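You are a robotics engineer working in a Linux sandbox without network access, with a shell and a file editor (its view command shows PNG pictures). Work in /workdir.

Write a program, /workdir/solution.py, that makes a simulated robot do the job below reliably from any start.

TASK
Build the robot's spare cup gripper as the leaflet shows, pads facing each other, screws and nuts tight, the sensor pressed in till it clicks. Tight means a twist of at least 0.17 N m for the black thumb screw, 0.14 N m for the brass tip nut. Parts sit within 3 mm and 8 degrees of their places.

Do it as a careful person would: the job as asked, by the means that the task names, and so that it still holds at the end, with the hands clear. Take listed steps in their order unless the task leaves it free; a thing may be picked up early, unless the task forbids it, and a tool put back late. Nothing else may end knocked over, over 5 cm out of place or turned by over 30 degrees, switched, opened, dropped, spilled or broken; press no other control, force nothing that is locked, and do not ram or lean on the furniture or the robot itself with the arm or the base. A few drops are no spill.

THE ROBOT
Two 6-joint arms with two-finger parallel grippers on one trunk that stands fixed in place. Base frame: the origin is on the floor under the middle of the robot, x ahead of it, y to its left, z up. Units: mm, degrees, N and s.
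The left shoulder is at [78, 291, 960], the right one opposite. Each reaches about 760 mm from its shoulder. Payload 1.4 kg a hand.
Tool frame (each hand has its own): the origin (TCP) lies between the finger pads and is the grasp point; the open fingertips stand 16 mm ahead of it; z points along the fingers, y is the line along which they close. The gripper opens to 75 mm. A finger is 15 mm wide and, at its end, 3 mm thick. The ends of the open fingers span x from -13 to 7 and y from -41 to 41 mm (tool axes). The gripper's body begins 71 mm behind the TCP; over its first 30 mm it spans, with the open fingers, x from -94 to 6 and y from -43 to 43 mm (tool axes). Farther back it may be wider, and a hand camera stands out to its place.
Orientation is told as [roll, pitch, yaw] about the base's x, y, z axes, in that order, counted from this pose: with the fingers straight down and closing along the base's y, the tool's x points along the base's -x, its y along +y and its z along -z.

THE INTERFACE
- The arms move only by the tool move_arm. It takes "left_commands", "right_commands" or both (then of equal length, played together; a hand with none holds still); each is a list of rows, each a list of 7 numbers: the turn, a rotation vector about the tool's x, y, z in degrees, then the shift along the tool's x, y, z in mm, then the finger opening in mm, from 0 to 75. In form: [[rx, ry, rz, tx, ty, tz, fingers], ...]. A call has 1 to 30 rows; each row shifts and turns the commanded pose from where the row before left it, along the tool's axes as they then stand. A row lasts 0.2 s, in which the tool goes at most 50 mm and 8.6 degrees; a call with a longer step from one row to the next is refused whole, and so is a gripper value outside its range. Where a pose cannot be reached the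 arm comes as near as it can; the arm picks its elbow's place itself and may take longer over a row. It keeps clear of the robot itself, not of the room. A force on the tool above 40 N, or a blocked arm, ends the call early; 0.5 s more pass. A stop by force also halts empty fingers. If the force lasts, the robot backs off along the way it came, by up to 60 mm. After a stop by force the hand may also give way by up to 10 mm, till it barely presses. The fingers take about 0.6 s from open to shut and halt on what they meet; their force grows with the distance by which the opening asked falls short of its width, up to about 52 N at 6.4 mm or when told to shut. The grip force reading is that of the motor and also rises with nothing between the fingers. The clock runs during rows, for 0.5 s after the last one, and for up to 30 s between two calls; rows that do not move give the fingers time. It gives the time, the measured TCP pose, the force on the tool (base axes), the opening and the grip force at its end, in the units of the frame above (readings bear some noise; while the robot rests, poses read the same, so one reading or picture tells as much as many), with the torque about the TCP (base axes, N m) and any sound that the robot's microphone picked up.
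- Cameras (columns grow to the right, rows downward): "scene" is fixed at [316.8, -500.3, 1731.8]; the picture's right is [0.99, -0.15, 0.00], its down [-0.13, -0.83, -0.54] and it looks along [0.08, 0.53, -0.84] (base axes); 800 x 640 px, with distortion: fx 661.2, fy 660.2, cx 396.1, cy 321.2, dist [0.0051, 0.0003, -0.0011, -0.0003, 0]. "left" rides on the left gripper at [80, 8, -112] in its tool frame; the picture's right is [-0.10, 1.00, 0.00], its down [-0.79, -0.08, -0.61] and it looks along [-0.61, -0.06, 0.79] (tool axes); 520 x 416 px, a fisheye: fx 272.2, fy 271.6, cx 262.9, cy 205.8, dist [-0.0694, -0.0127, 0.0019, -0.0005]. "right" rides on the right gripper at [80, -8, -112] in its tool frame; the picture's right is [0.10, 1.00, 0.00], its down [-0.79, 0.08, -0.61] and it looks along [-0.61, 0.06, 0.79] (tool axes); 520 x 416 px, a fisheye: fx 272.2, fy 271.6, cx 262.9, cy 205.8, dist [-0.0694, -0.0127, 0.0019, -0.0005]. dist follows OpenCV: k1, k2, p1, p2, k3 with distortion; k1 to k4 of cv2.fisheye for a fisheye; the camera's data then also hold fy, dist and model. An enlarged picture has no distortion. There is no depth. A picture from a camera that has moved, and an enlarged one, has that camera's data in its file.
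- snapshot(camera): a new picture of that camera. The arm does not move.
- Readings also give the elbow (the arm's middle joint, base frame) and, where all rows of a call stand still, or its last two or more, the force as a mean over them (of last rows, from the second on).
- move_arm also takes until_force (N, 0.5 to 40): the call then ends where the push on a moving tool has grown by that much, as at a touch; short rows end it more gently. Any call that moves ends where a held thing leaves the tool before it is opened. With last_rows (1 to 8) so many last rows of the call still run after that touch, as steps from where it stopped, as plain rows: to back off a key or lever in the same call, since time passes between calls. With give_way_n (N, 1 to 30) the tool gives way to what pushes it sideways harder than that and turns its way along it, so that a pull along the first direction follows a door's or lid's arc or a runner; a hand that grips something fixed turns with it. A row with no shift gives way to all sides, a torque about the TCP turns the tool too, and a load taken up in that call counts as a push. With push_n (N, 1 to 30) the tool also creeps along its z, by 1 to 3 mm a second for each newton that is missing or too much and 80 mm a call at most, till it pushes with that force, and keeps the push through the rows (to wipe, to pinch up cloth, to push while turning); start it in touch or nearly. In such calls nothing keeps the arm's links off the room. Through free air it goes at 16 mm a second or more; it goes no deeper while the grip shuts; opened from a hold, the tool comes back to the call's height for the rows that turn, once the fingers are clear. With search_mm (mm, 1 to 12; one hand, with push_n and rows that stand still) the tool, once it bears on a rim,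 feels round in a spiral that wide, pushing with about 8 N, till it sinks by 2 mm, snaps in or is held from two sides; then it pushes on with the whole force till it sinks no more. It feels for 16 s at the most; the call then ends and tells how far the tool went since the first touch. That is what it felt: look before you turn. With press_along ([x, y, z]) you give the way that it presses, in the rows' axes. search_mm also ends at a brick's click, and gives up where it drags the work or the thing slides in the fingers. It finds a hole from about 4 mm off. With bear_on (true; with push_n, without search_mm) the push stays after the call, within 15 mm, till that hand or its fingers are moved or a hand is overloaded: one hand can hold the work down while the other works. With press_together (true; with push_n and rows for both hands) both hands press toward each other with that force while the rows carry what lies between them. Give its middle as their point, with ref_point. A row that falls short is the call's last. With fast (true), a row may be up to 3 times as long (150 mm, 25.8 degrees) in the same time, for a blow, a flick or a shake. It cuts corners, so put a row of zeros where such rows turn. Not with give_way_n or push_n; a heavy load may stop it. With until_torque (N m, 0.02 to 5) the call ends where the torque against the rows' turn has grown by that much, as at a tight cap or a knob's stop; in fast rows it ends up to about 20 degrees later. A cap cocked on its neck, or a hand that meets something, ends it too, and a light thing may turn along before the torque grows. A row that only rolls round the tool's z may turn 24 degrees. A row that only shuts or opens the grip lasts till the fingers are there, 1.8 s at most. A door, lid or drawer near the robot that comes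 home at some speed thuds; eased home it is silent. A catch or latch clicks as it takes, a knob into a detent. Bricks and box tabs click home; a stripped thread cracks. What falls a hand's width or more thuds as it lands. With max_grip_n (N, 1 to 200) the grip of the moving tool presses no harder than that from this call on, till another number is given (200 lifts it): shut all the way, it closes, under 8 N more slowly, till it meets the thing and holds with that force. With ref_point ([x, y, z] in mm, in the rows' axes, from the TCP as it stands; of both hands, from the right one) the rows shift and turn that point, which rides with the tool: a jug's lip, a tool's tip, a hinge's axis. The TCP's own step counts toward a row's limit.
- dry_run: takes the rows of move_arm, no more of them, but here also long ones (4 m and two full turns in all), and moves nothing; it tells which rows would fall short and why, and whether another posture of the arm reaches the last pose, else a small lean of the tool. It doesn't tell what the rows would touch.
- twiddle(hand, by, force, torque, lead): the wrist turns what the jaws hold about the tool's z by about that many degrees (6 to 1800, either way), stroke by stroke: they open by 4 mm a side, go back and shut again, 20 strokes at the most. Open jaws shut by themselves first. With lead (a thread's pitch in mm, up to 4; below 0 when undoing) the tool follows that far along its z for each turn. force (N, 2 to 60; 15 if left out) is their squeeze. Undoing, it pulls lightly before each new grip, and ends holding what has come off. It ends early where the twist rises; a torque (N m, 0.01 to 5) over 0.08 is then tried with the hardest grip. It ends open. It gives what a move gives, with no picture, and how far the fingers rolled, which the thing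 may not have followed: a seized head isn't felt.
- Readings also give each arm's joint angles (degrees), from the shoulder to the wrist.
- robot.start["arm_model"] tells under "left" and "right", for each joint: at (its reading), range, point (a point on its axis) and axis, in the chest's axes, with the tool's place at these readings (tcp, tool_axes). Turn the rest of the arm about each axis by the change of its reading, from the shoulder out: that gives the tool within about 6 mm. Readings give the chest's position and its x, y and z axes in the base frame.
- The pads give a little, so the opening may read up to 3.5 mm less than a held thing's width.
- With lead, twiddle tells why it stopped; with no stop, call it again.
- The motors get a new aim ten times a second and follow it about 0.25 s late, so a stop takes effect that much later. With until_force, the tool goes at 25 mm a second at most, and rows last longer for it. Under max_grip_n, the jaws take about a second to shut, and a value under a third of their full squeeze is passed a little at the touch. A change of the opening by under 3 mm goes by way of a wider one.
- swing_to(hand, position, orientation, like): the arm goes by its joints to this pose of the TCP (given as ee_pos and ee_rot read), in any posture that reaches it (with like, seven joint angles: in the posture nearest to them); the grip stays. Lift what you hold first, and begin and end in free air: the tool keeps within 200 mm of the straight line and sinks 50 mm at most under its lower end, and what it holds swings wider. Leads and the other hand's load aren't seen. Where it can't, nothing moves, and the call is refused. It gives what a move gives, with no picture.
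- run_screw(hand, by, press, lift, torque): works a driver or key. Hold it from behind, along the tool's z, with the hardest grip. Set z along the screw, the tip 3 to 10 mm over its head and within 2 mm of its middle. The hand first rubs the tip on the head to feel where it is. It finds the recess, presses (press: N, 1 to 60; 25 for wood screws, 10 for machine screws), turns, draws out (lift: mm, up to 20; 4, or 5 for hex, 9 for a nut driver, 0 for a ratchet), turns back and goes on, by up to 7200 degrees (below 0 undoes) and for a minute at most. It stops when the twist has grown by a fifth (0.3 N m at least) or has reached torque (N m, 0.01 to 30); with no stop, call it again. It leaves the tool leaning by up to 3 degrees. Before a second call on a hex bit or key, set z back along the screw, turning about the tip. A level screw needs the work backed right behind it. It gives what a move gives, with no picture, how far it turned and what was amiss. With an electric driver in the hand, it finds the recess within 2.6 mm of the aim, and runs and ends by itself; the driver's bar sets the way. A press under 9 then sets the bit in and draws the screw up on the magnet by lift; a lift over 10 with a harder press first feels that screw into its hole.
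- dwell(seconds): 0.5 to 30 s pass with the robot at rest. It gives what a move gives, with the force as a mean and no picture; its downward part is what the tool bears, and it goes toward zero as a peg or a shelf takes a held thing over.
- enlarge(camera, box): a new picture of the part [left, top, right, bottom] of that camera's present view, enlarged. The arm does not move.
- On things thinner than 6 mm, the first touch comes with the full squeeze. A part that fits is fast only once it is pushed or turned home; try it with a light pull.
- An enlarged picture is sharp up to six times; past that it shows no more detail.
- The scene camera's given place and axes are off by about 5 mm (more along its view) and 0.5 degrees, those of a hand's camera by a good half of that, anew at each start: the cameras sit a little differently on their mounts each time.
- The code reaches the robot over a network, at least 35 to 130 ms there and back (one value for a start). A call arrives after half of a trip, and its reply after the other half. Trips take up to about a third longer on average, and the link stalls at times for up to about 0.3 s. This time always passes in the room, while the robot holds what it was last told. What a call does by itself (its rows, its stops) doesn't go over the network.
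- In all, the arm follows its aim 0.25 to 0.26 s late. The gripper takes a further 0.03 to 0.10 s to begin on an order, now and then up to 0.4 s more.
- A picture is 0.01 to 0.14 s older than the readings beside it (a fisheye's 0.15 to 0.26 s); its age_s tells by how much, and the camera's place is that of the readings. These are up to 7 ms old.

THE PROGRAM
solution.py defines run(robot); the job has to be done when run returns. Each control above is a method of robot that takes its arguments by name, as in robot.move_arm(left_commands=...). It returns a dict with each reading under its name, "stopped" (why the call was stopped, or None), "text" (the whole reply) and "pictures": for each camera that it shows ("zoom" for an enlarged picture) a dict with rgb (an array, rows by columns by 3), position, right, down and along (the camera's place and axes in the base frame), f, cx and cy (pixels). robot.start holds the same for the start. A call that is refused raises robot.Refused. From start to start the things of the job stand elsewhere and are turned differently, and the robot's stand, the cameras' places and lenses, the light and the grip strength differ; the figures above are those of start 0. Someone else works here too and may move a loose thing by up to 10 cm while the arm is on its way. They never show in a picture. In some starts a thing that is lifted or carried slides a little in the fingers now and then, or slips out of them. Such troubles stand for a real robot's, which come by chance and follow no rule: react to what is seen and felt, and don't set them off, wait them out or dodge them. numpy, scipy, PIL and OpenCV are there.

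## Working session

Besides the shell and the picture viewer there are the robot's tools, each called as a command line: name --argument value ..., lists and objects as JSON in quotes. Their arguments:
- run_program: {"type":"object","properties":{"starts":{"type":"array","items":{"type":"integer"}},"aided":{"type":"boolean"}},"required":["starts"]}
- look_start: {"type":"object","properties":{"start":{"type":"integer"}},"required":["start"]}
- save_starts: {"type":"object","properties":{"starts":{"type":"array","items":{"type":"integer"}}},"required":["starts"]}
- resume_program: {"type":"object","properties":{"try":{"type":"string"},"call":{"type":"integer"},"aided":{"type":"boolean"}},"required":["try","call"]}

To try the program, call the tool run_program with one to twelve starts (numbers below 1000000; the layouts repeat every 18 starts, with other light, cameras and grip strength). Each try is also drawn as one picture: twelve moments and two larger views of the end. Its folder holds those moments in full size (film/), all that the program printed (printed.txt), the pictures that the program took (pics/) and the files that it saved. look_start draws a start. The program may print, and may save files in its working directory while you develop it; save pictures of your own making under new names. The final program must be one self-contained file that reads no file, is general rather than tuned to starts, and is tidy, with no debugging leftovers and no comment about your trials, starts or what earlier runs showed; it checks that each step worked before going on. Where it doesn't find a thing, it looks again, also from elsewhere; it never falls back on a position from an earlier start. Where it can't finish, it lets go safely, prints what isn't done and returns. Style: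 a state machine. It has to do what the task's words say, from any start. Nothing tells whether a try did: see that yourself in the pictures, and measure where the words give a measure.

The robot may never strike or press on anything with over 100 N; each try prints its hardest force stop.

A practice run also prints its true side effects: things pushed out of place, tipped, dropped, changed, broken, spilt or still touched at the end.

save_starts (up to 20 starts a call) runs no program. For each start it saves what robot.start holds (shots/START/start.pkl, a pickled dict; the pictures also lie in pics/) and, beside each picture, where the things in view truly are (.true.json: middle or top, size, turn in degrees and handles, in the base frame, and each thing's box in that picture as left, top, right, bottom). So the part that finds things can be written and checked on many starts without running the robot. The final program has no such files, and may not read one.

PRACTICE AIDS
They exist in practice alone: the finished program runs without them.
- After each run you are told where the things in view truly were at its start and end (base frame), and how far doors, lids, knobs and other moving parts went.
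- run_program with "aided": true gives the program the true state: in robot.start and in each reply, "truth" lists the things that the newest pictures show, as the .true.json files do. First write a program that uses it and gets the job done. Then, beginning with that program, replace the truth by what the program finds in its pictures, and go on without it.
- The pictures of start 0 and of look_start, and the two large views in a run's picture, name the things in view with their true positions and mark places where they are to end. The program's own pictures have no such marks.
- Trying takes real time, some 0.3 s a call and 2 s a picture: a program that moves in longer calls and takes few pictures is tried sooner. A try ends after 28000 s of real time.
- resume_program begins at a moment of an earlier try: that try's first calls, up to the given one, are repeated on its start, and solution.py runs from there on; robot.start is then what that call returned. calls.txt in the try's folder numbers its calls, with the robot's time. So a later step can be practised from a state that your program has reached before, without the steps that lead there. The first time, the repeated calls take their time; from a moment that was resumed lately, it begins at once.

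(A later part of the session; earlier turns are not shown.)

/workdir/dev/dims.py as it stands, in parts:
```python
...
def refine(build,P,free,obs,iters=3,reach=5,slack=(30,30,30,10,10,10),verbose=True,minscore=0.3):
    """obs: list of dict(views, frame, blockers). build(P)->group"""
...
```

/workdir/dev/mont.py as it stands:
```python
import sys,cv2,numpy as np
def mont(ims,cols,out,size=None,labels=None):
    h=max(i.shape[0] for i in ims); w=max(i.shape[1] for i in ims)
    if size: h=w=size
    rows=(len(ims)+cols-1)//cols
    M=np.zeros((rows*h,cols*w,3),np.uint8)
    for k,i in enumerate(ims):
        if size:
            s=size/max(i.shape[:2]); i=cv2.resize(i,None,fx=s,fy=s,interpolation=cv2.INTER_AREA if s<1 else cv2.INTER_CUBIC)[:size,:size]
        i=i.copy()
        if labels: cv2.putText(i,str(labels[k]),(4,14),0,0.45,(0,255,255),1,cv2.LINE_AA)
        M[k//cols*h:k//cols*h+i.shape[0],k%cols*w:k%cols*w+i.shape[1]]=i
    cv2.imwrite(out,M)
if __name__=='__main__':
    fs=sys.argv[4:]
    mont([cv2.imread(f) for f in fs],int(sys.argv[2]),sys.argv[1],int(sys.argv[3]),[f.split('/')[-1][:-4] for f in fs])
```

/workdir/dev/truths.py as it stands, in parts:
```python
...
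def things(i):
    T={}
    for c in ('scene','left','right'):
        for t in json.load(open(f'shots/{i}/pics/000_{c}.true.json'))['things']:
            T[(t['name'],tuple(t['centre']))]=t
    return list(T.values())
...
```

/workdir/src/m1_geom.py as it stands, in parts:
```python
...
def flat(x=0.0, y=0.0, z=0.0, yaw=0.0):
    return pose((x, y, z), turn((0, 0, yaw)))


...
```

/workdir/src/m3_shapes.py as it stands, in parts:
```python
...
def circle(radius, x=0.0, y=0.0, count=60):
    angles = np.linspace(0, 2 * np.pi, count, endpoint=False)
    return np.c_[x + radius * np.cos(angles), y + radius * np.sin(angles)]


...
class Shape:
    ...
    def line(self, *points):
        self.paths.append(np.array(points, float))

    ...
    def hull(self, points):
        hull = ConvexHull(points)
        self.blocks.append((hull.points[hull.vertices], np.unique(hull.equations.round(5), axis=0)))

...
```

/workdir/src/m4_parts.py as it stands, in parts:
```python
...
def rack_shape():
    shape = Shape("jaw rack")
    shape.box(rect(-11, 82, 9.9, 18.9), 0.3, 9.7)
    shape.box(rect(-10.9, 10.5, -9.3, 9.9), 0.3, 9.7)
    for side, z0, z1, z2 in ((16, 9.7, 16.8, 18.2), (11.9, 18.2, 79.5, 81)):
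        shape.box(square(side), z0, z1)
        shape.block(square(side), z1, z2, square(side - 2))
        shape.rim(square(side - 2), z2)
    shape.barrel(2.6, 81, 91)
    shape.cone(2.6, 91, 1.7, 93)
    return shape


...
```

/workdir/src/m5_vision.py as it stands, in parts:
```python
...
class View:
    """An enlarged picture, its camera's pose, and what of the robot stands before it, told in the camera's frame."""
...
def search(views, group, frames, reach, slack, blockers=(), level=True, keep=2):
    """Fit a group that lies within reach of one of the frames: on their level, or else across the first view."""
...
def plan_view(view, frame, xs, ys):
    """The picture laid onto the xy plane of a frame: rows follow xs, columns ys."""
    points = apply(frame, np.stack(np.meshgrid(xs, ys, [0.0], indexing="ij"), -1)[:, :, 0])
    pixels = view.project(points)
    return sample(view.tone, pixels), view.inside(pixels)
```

```bash
cd /workdir && grep -h "fit\|REFUS\|reach\|top" runs/010_start0/log.txt runs/010_start16/log.txt | cut -c1-200; ls runs/010_start0/pics | head -12; python dev/sf.py 010s16 6 320 1:34
```

```text
   4    5.4    fit housing find_housing<<module> [('s', 4)] score 0.87 n 799 d [ 0.48  1.13 -2.68  0.42  0.07  0.67] 0.12s
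   4    5.4    fit housing find_housing<<module> [('s', 4)] score 0.87 n 799 d [ 0.01  0.02 -0.04  0.    0.    0.  ] 0.01s
  21   13.8    fit housing sight_work<calibrate [('l', 21)] score 0.90 n 274 d [  2.49 -12.59  -9.03  -0.05   1.51  -0.99] 0.11s
  23   17.1    fit housing sight_work<calibrate [('l', 23)] score 0.92 n 463 d [ 3.98  4.25  7.23 -0.02 -0.28 -0.12] 0.11s
  26   20.8    fit housing sight_work<calibrate [('l', 26)] score 0.90 n 507 d [-2.54  1.93 -1.11 -0.38  0.04  0.09] 0.16s
  28   24.4    fit housing sight_work<calibrate [('l', 28)] score 0.90 n 518 d [-0.89 -0.87 -2.65 -0.01  0.72 -0.45] 0.18s
  31   27.3    fit housing sight_work<calibrate [('l', 31)] score 0.91 n 516 d [-0.15  2.86  0.9   0.12 -0.26  0.17] 0.15s
  33   30.1    fit housing sight_work<calibrate [('l', 33)] score 0.87 n 517 d [ 1.96  1.1  -0.03  0.06 -0.1   0.01] 0.13s
  37   39.8    fit housing sight_work<calibrate [('l', 37)] score 0.87 n 539 d [ 0.38  0.5  -0.42  0.14 -0.28  0.07] 0.16s
  37   39.8    fit jaws calibrate<<module> [('l', 24), ('l', 29), ('l', 34)] score 0.85 n 495 d [ 2.42 -0.19  2.97  0.04  0.24 -0.01] 0.12s
  49   63.2    fit housing sight_work<calibrate [('r', 49)] score 0.88 n 273 d [ 3.99 -4.42 21.71  0.43 -3.79 -1.07] 0.12s
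  51   67.6    fit housing sight_work<calibrate [('r', 51)] score 0.79 n 375 d [-3.48  2.69 -2.64  1.56 -0.91  0.69] 0.10s
  54   70.2    fit housing sight_work<calibrate [('r', 54)] score 0.90 n 470 d [-1.32  2.74 -0.12 -0.44 -0.05 -0.28] 0.14s
  56   72.6    fit housing sight_work<calibrate [('r', 56)] score 0.89 n 492 d [-0.79 -1.11 -0.34 -0.11 -0.26  0.17] 0.11s
  59   77.3    fit housing sight_work<calibrate [('r', 59)] score 0.80 n 454 d [ 0.69  1.14 -0.14  0.1  -0.11  0.47] 0.15s
  61   80.5    fit housing sight_work<calibrate [('r', 61)] score 0.88 n 487 d [ 3.15 -0.21  3.62  0.36  0.22 -0.1 ] 0.15s
  64   83.1    fit housing sight_work<calibrate [('r', 64)] score 0.87 n 452 d [-0.72  1.42  1.06  0.06 -0.17  0.19] 0.11s
  64   83.1    fit jaws calibrate<<module> [('r', 52), ('r', 57), ('r', 62)] score 0.86 n 486 d [ 2.42 -4.95 -1.84 -0.03 -0.08  0.07] 0.07s
   4    5.3    fit housing find_housing<<module> [('s', 4)] score 0.90 n 737 d [ 0.12 -2.5  -0.48 -0.42  0.23  0.8 ] 0.11s
   4    5.3    fit housing find_housing<<module> [('s', 4)] score 0.90 n 737 d [ 0.01 -0.01 -0.02 -0.    0.   -0.  ] 0.01s
  21   15.7    fit housing sight_work<calibrate [('l', 21)] score 0.86 n 360 d [ 2.75  2.98  2.53 -0.04 -0.77 -0.23] 0.10s
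  23   18.4    fit housing sight_work<calibrate [('l', 23)] score 0.91 n 460 d [ 1.7   1.79  3.07 -0.24 -0.02  0.51] 0.11s
  26   20.9    fit housing sight_work<calibrate [('l', 26)] score 0.82 n 414 d [-0.63  2.62 -0.73  0.09 -0.06 -0.06] 0.10s
  28   24.2    fit housing sight_work<calibrate [('l', 28)] score 0.93 n 435 d [ 1.72 -1.47 -0.1   0.3   0.01 -0.15] 0.15s
  32   33.0    fit housing sight_work<calibrate [('l', 32)] score 0.86 n 452 d [-1.44 -1.88 -1.67  0.01  0.69 -0.04] 0.12s
  34   36.5    fit housing sight_work<calibrate [('l', 34)] score 0.92 n 407 d [-0.87  0.31 -0.25 -0.19 -0.07  0.29] 0.13s
  37   39.3    fit housing sight_work<calibrate [('l', 37)] score 0.91 n 567 d [-0.29 -0.13 -0.34 -0.07 -0.08  0.03] 0.18s
  37   39.3    fit jaws calibrate<<module> [('l', 24), ('l', 29), ('l', 35)] score 0.84 n 501 d [-1.75 -1.36  1.07  0.13 -0.13 -0.19] 0.12s
  47   65.8    fit housing sight_work<calibrate [('r', 47)] score 0.84 n 389 d [ 2.86 13.35  9.72  3.1  -0.8  -0.11] 0.14s
  49   68.8    fit housing sight_work<calibrate [('r', 49)] score 0.87 n 368 d [ 1.09 -1.99  6.36  0.13  0.03 -0.56] 0.09s
  52   71.4    fit housing sight_work<calibrate [('r', 52)] score 0.84 n 447 d [ 1.72 -1.15  3.87  0.38 -0.14  0.05] 0.15s
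  54   74.2    fit housing sight_work<calibrate [('r', 54)] score 0.82 n 416 d [-2.37 -0.82 -1.2  -0.17  0.24  0.11] 0.15s
  57   81.0    fit housing sight_work<calibrate [('r', 57)] score 0.80 n 605 d [-2.6   2.6  -1.73 -0.3   0.07  0.04] 0.11s
  59   83.3    fit housing sight_work<calibrate [('r', 59)] score 0.83 n 509 d [-0.45 -1.08 -1.5   0.27  0.11 -0.13] 0.12s
  62   86.0    fit housing sight_work<calibrate [('r', 62)] score 0.86 n 512 d [ 1.03 -2.04 -0.96  0.26  0.15 -0.1 ] 0.13s
  62   86.0    fit jaws calibrate<<module> [('r', 50), ('r', 55), ('r', 60)] score 0.84 n 510 d [-2.41 -1.8   2.46  0.03  0.06  0.2 ] 0.09s
000_left.json
000_left.png
000_right.json
000_right.png
000_scene.json
000_scene.png
004_zoom.json
004_zoom.png
005_zoom.json
005_zoom.png
008_zoom.json
008_zoom.png
```

View /workdir/view/m.png

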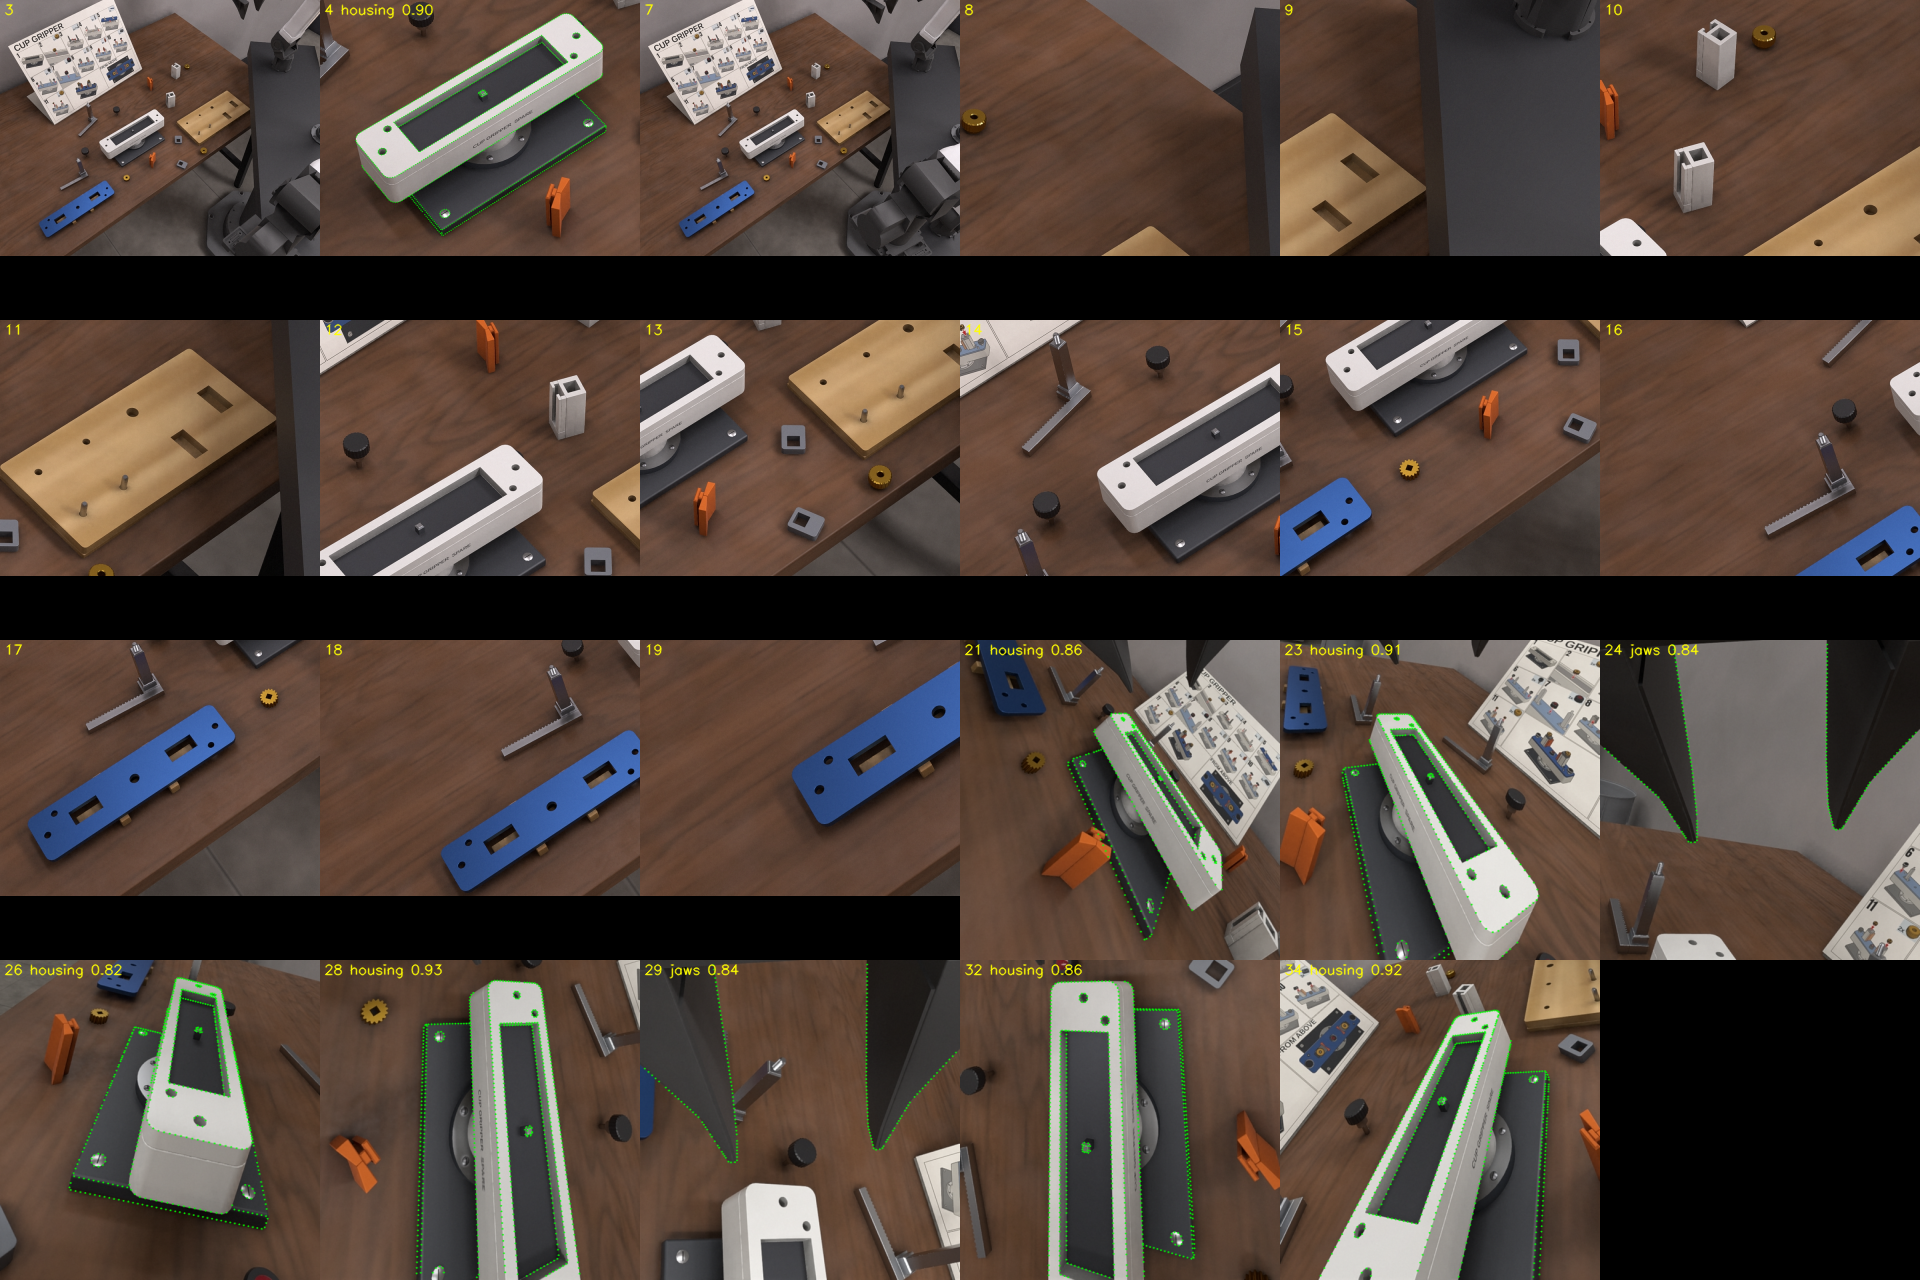

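```bash
cd /workdir && cat >> dev/util.py <<'E'
def loaddata(run):
    import m7_cell
    d=pickle.load(open(f'/workdir/runs/{run}/data.pkl','rb'))
    d['V']=[View(v['pic'],v['camera'],v['screens']) for v in d['views']]
    for v,w in zip(d['V'],d['views']): v.tag=w['tag']
    return d
E
python - <<'E'
import sys; sys.path.insert(0,'dev')
from util import *
ims=[]
for run in ('010_start0','010_start16'):
    d=loaddata(run); xs,ys=np.arange(-600,600,.65),np.arange(-380,260,.65); acc=np.zeros((len(xs),len(ys),3))
    for v in d['V']:
        if v.tag in('all','tile'):
            p,m=plan_view(v,d['housing']@flat(z=-54 if run.endswith('t0') else -70),xs,ys); acc[m]=p[m]
    im=np.ascontiguousarray(acc.transpose(1,0,2)[:,:,::-1]).astype(np.uint8)
    for x in range(-600,600,100):
        for y in range(-300,260,100): cv2.drawMarker(im,(int((x+600)/.65),int((y+380)/.65)),(0,255,0),0,8); cv2.putText(im,f'{x},{y}',(int((x+600)/.65),int((y+380)/.65)-5),0,.35,(0,255,0))
    ims.append(im)
mont(ims,1,'view/m.png')
E
```

```text
(no output)
```

View /workdir/view/m.png

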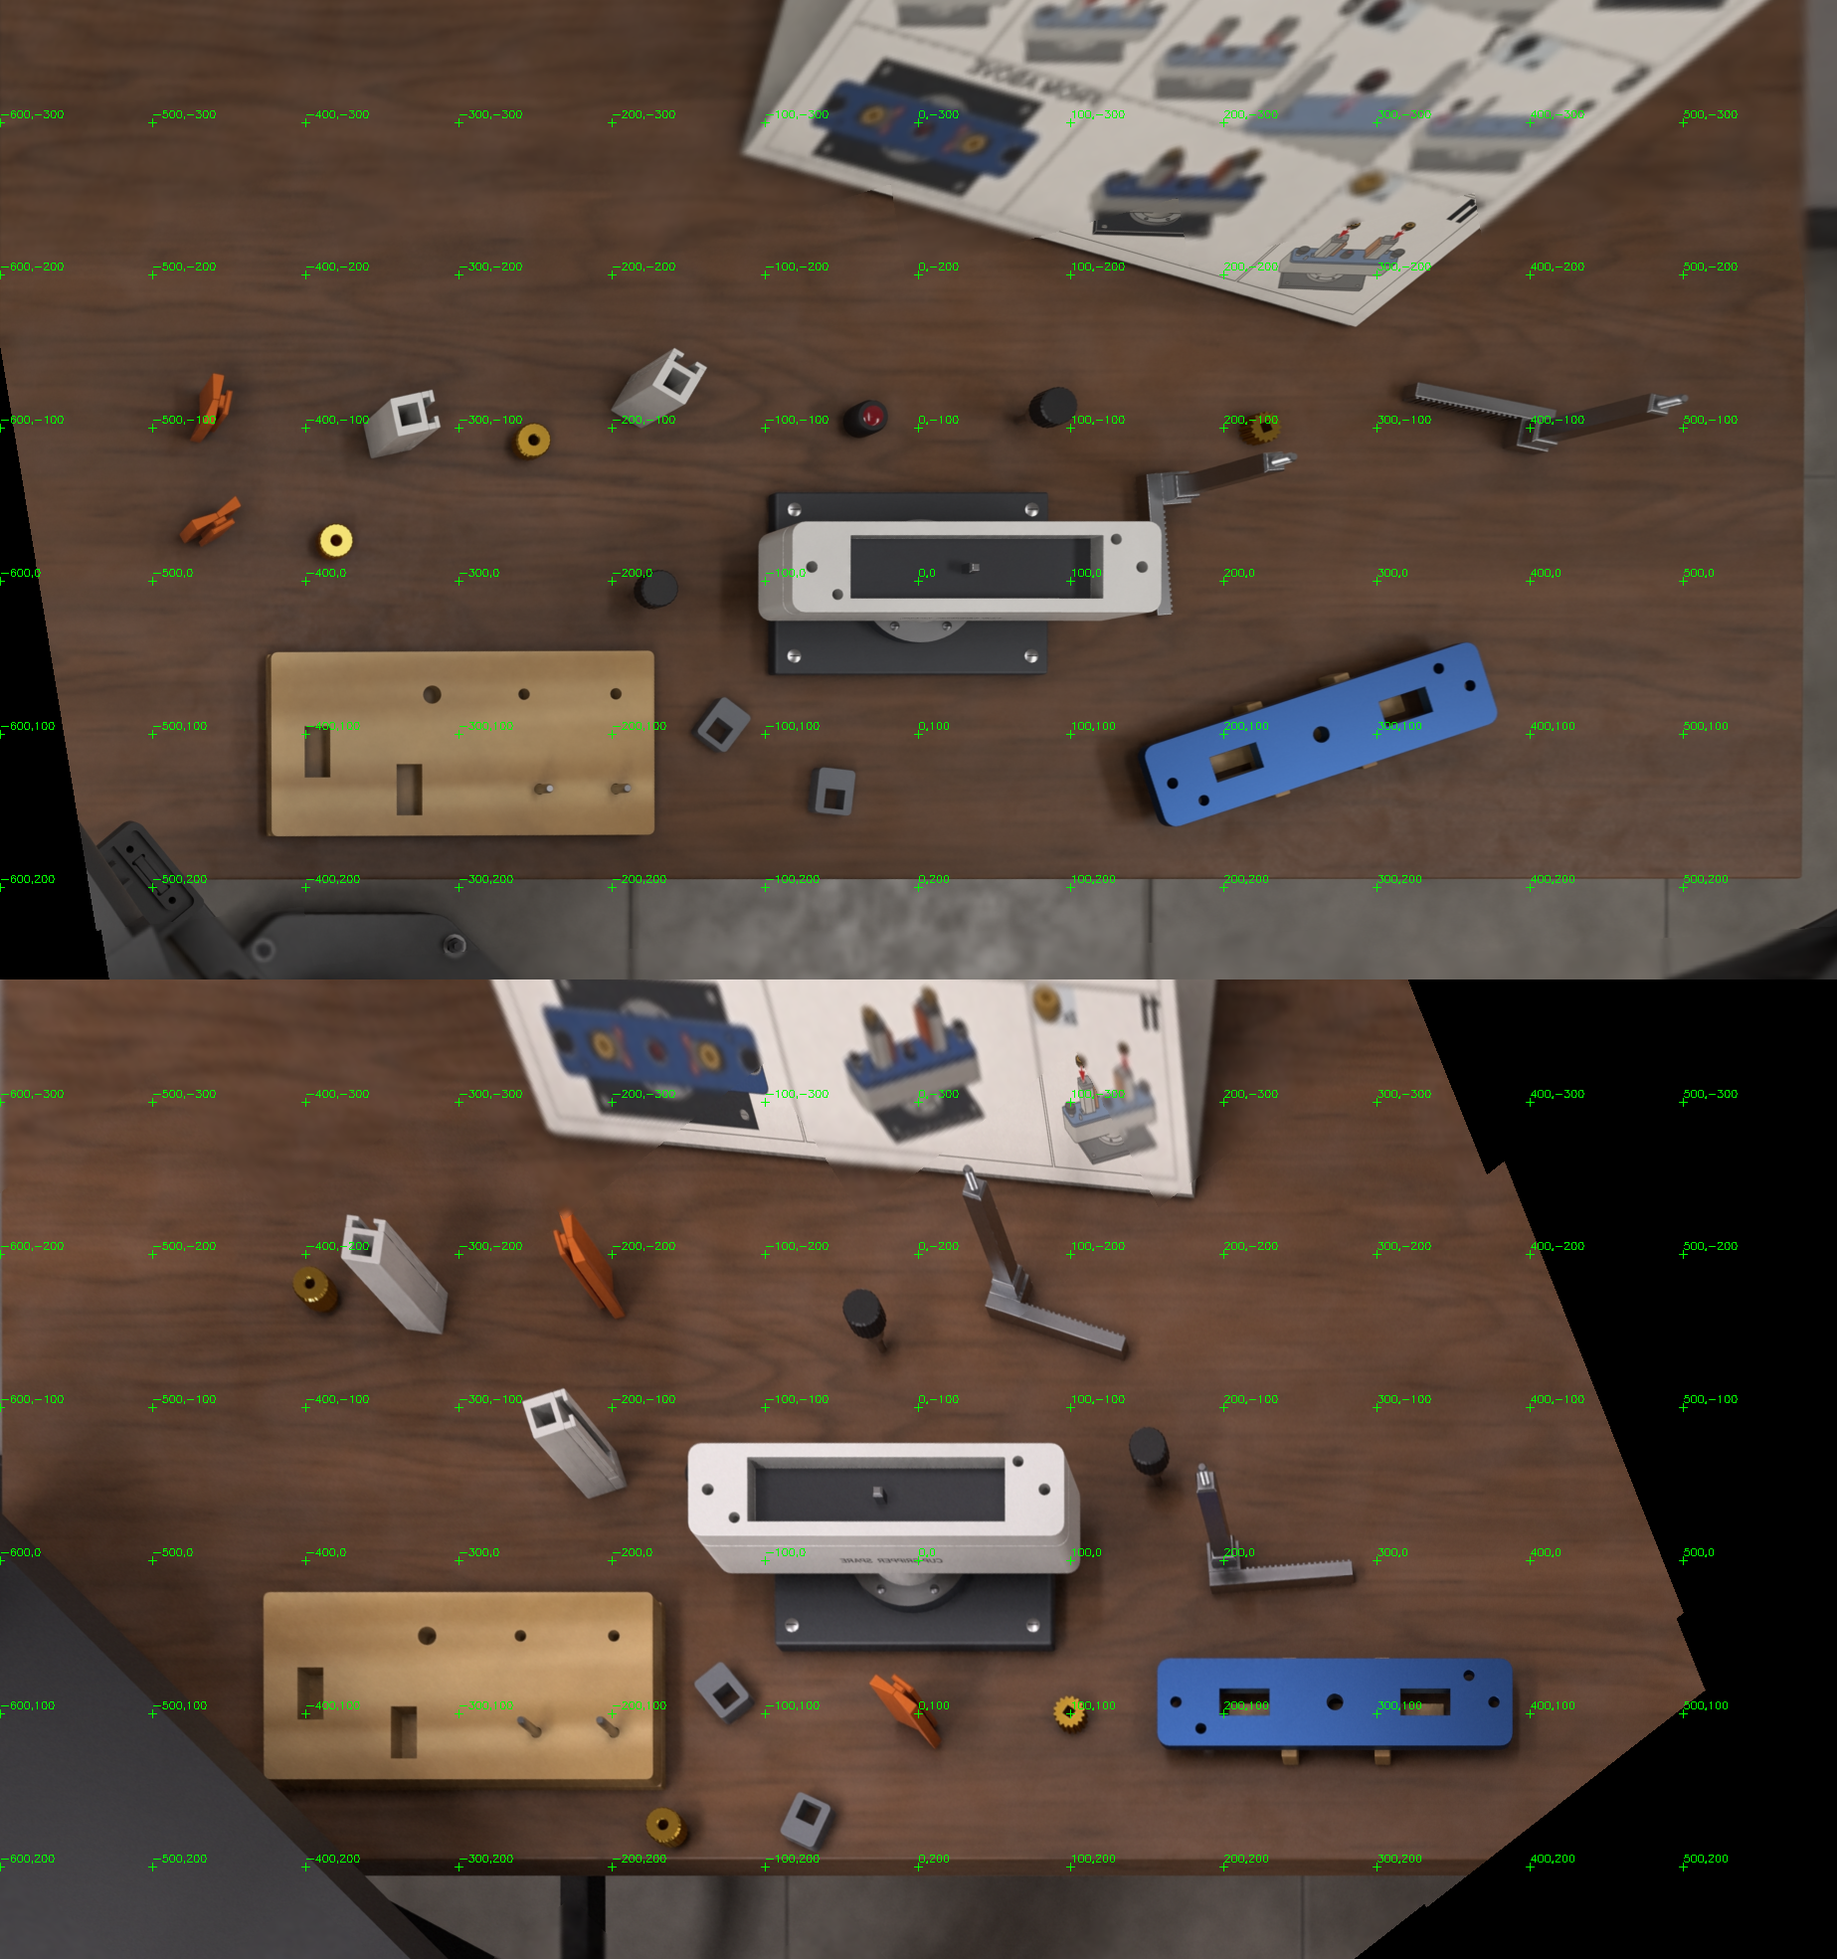

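```bash
cd /workdir && cat > dev/d_col.py <<'E'
from util import *
from dims import refine
from m7_cell import *
cols={'brass pinion':(0,255,255),'brass tip nut':(0,200,160),'blue cover':(255,80,0),'jaw rack':(255,255,0),'white finger':(255,255,255),'orange pad':(0,120,255),'grey tip plate':(150,150,150),'cup sensor':(0,0,255),'black thumb screw':(255,0,255),'table':(0,255,0)}
A=np.zeros((800,1600,3),np.uint8); rng=np.random.default_rng(0); tabs=[]
for f in sorted(glob.glob('shots/*/pics/000_*.png')):
    im=cv2.GaussianBlur(cv2.imread(f)[:,:,::-1].astype(np.float32),(0,0),.6); T=json.load(open(f[:-4]+'.true.json'))['things']
    if len(T)<4: continue
    L=np.log(im+4); ring=[]
    for t in T:
        l,tp,r,b=map(int,t['box']); ring.append(L[max(tp-10,0):b+10,max(l-10,0):r+10].reshape(-1,3)[::1+(r-l)*(b-tp)//400])
    tab=np.median(np.vstack(ring),0); tabs.append(np.r_[np.exp(tab),tab[0]-tab[1],tab[1]-tab[2]])
    for t in T+[dict(t,name='table') for t in T if 'dowel' not in t['name']]:
        if t['name'] not in cols: continue
        l,tp,r,b=t['box']; 
        for k in range(2):
            x,y=(l+r)/2+rng.uniform(-.2,.2)*(r-l),(tp+b)/2+rng.uniform(-.2,.2)*(b-tp)
            if t['name']=='table': x=r+3
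            p=L[int(np.clip(y,0,L.shape[0]-1)),int(np.clip(x,0,L.shape[1]-1))]-tab; a,bb,lu=p[0]-p[1],p[1]-p[2],p[1]
            cv2.circle(A,(int(400+a*330),int(550-bb*280)),1,cols[t['name']],-1); cv2.circle(A,(int(1150+(a+bb)*200),int(450-lu*280)),1,cols[t['name']],-1)
for v in np.arange(-2,2.1,.5):
    cv2.putText(A,'%.1f'%v,(int(400+v*330),795),0,.4,(200,200,200)); cv2.putText(A,'%.1f'%v,(0,int(550-v*280)),0,.4,(200,200,200)); cv2.putText(A,'%.1f'%v,(int(1150+v*200),780),0,.4,(200,200,200)); cv2.putText(A,'%.1f'%v,(800,int(450-v*280)),0,.4,(200,200,200))
cv2.imwrite('view/m.png',A); print(np.percentile(tabs,[0,5,25,50,75,95,100],axis=0))
def leaf(P):
    s=Shape('l'); c=[(x,-k*P['d'],P['z0']+k*P['h']) for x,k in ((-P['w'],0),(P['w'],0),(P['w'],1),(-P['w'],1),(-P['w'],0))]; s.line(*c); s.hull(c+[(0,-P['d'],0)]); return [(s,np.eye(4))]
obs=[]; P=dict(d=150,h=255,w=212,z0=2)
for run,g in (('010_start0',flat(90,-227,-70,15.5)),('010_start16',flat(-30,-260,-70,5.6))):
    d=loaddata(run); v=d['V'][0]
    best=max(((search([v],leaf({**P,'d':300*np.sin(a),'h':300*np.cos(a)}),[d['housing']@g],15,(9,9,.5,.1,.1,2)),a) for a in np.radians(np.arange(15,50,2))),key=lambda x:x[0].score); print(best[0].score,np.degrees(best[1]))
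    P.update(d=300*np.sin(best[1]),h=300*np.cos(best[1])); obs.append(dict(views=[v],frame=best[0].frame,slack=(9,9,.5,.1,.1,2),anchor=best[0].frame))
refine(leaf,P,['d','h','w'],obs)
E
OMP_NUM_THREADS=1 python dev/d_col.py
```

```text
Traceback (most recent call last):
  File "/workdir/dev/d_col.py", line 11, in <module>
    l,tp,r,b=map(int,t['box']); ring.append(L[max(tp-10,0):b+10,max(l-10,0):r+10].reshape(-1,3)[::1+(r-l)*(b-tp)//400])
                     ~^^^^^^^
KeyError: 'box'
```

View /workdir/view/m.png

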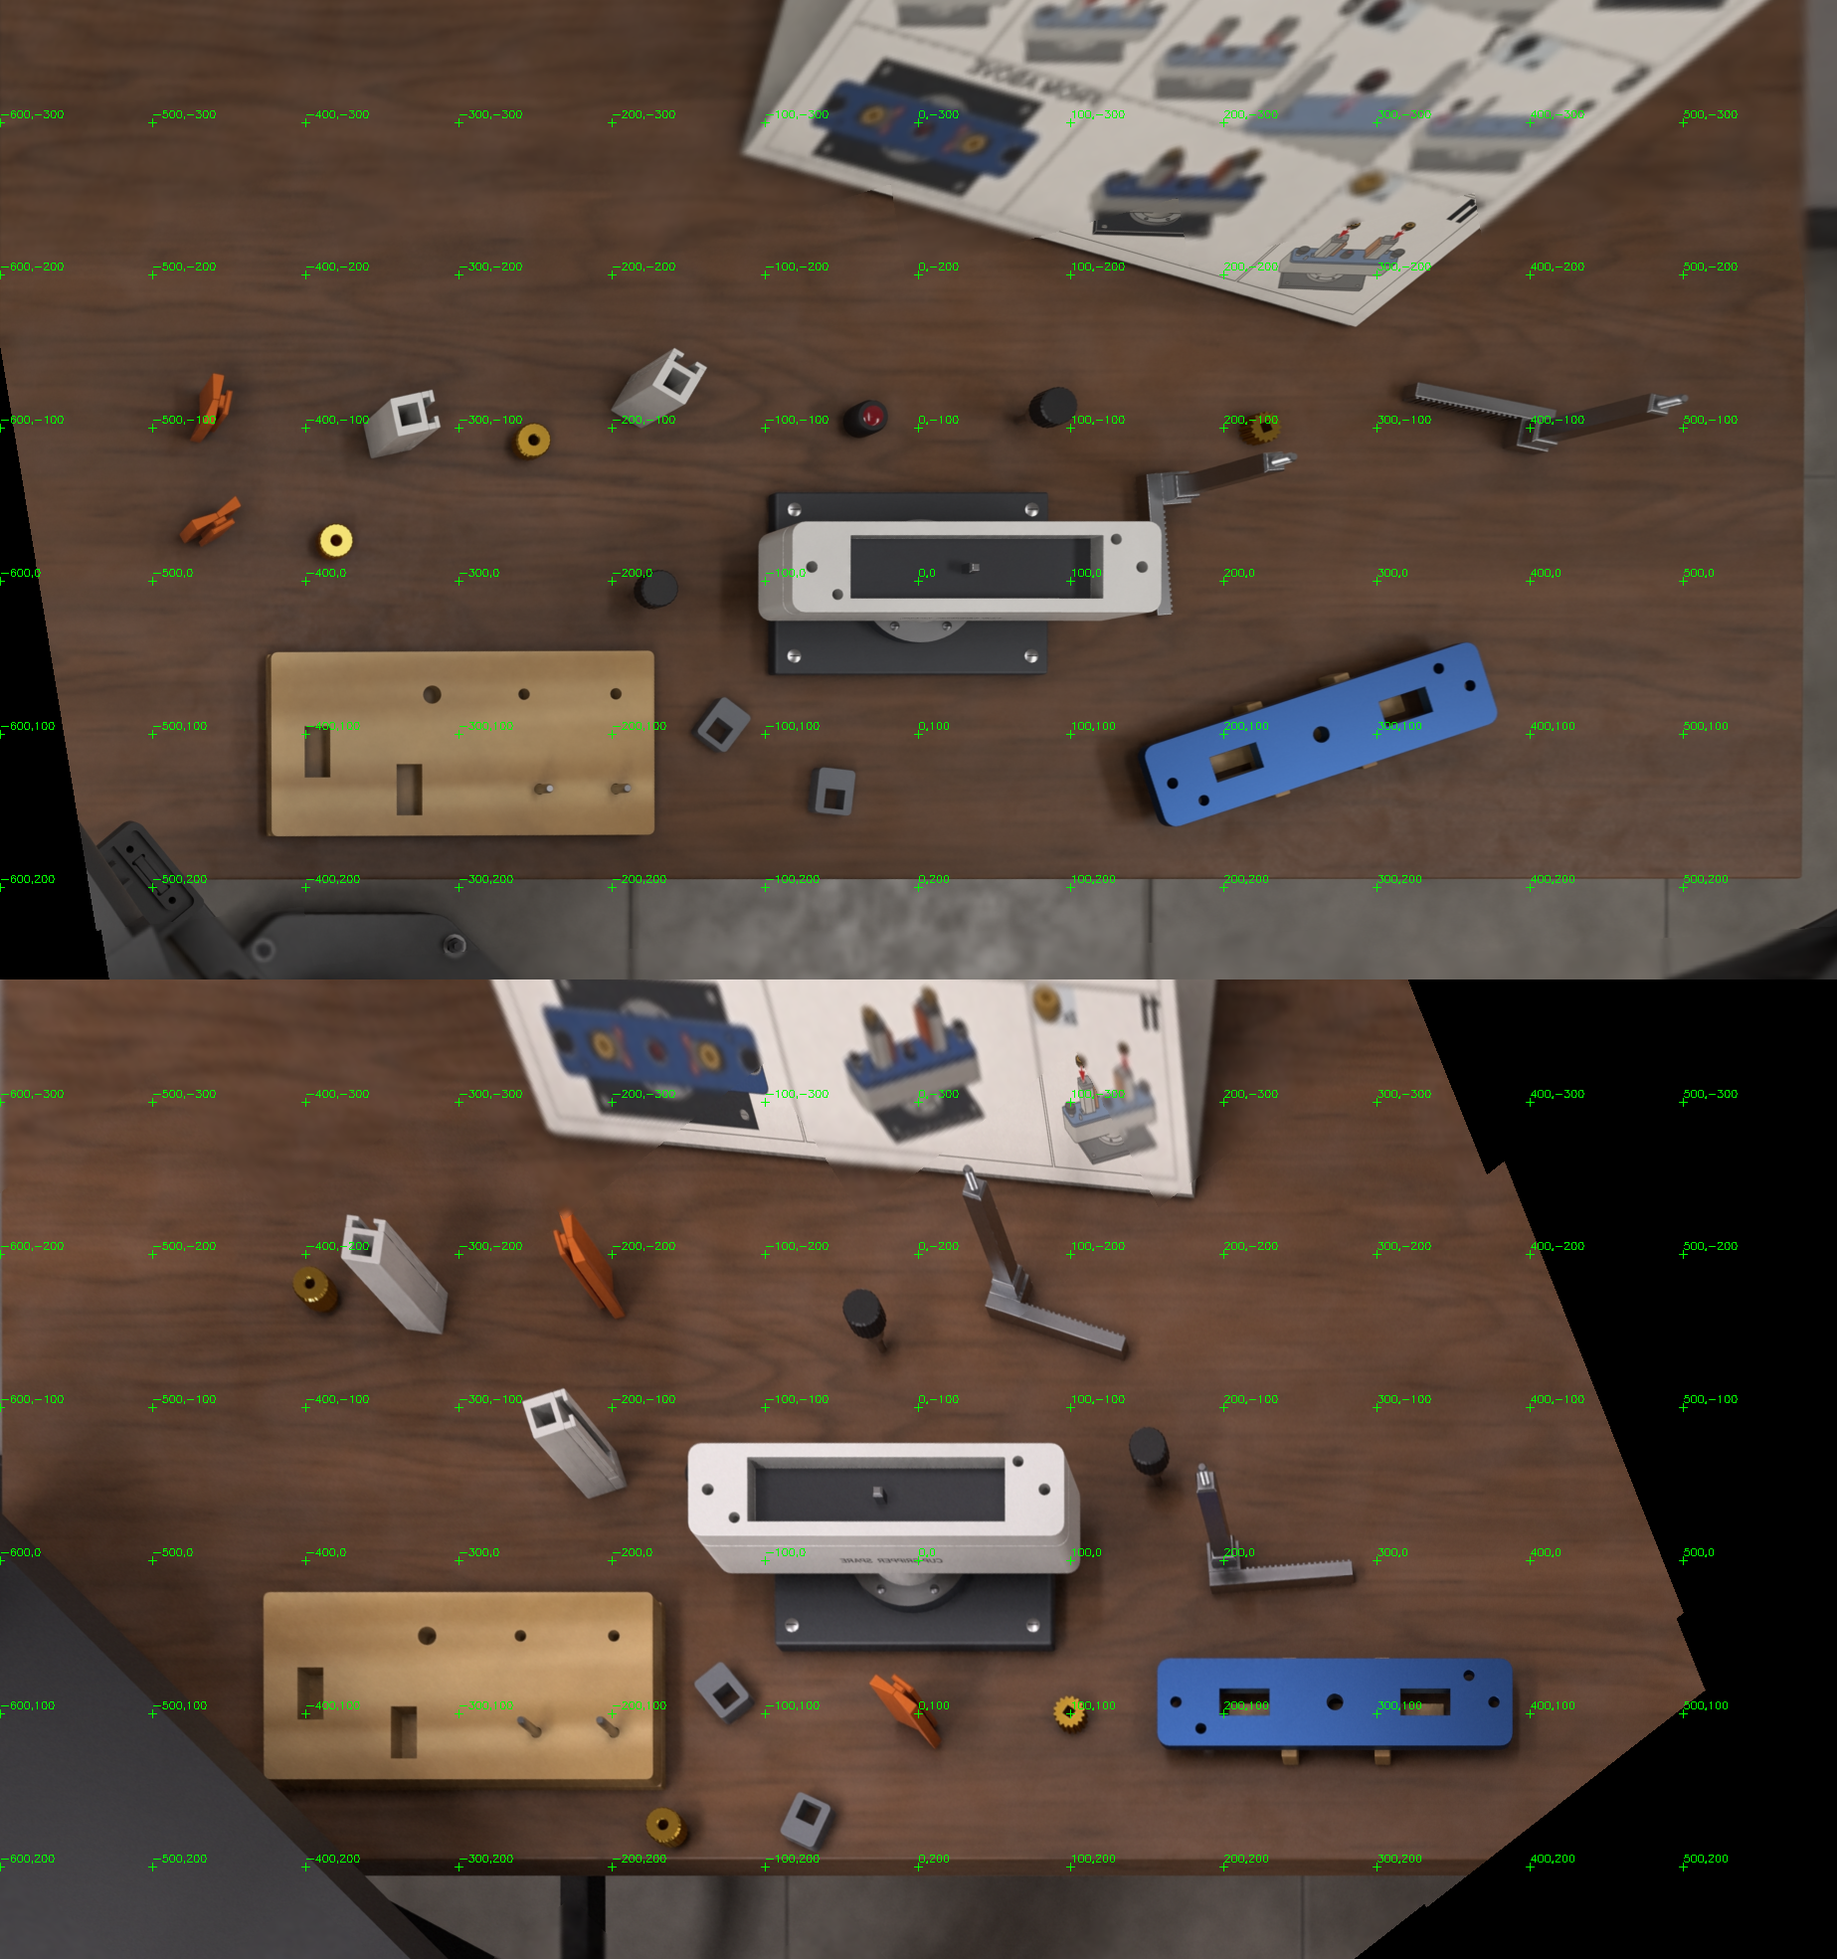

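```bash
cd /workdir && sed -i "s/    if len(T)<4: continue/    T=[t for t in T if 'box' in t]\n    if len(T)<4: continue/" dev/d_col.py && rm view/m.png; OMP_NUM_THREADS=1 python dev/d_col.py
```

```text
[[ 66.08  49.25  33.14   0.21   0.16]
 [ 81.    56.52  43.49   0.24   0.18]
 [ 87.68  64.56  50.58   0.29   0.23]
 [ 95.21  70.07  54.67   0.32   0.26]
 [102.54  76.07  59.47   0.34   0.28]
 [118.47  85.56  66.53   0.36   0.33]
 [139.92  99.28  71.16   0.73   0.51]]
0.9140704630909379 31.0
0.8438337218504383 31.0
score 0.98 d=151.47(0.70) h=261.74(0.57) w=211.21(0.25)
```

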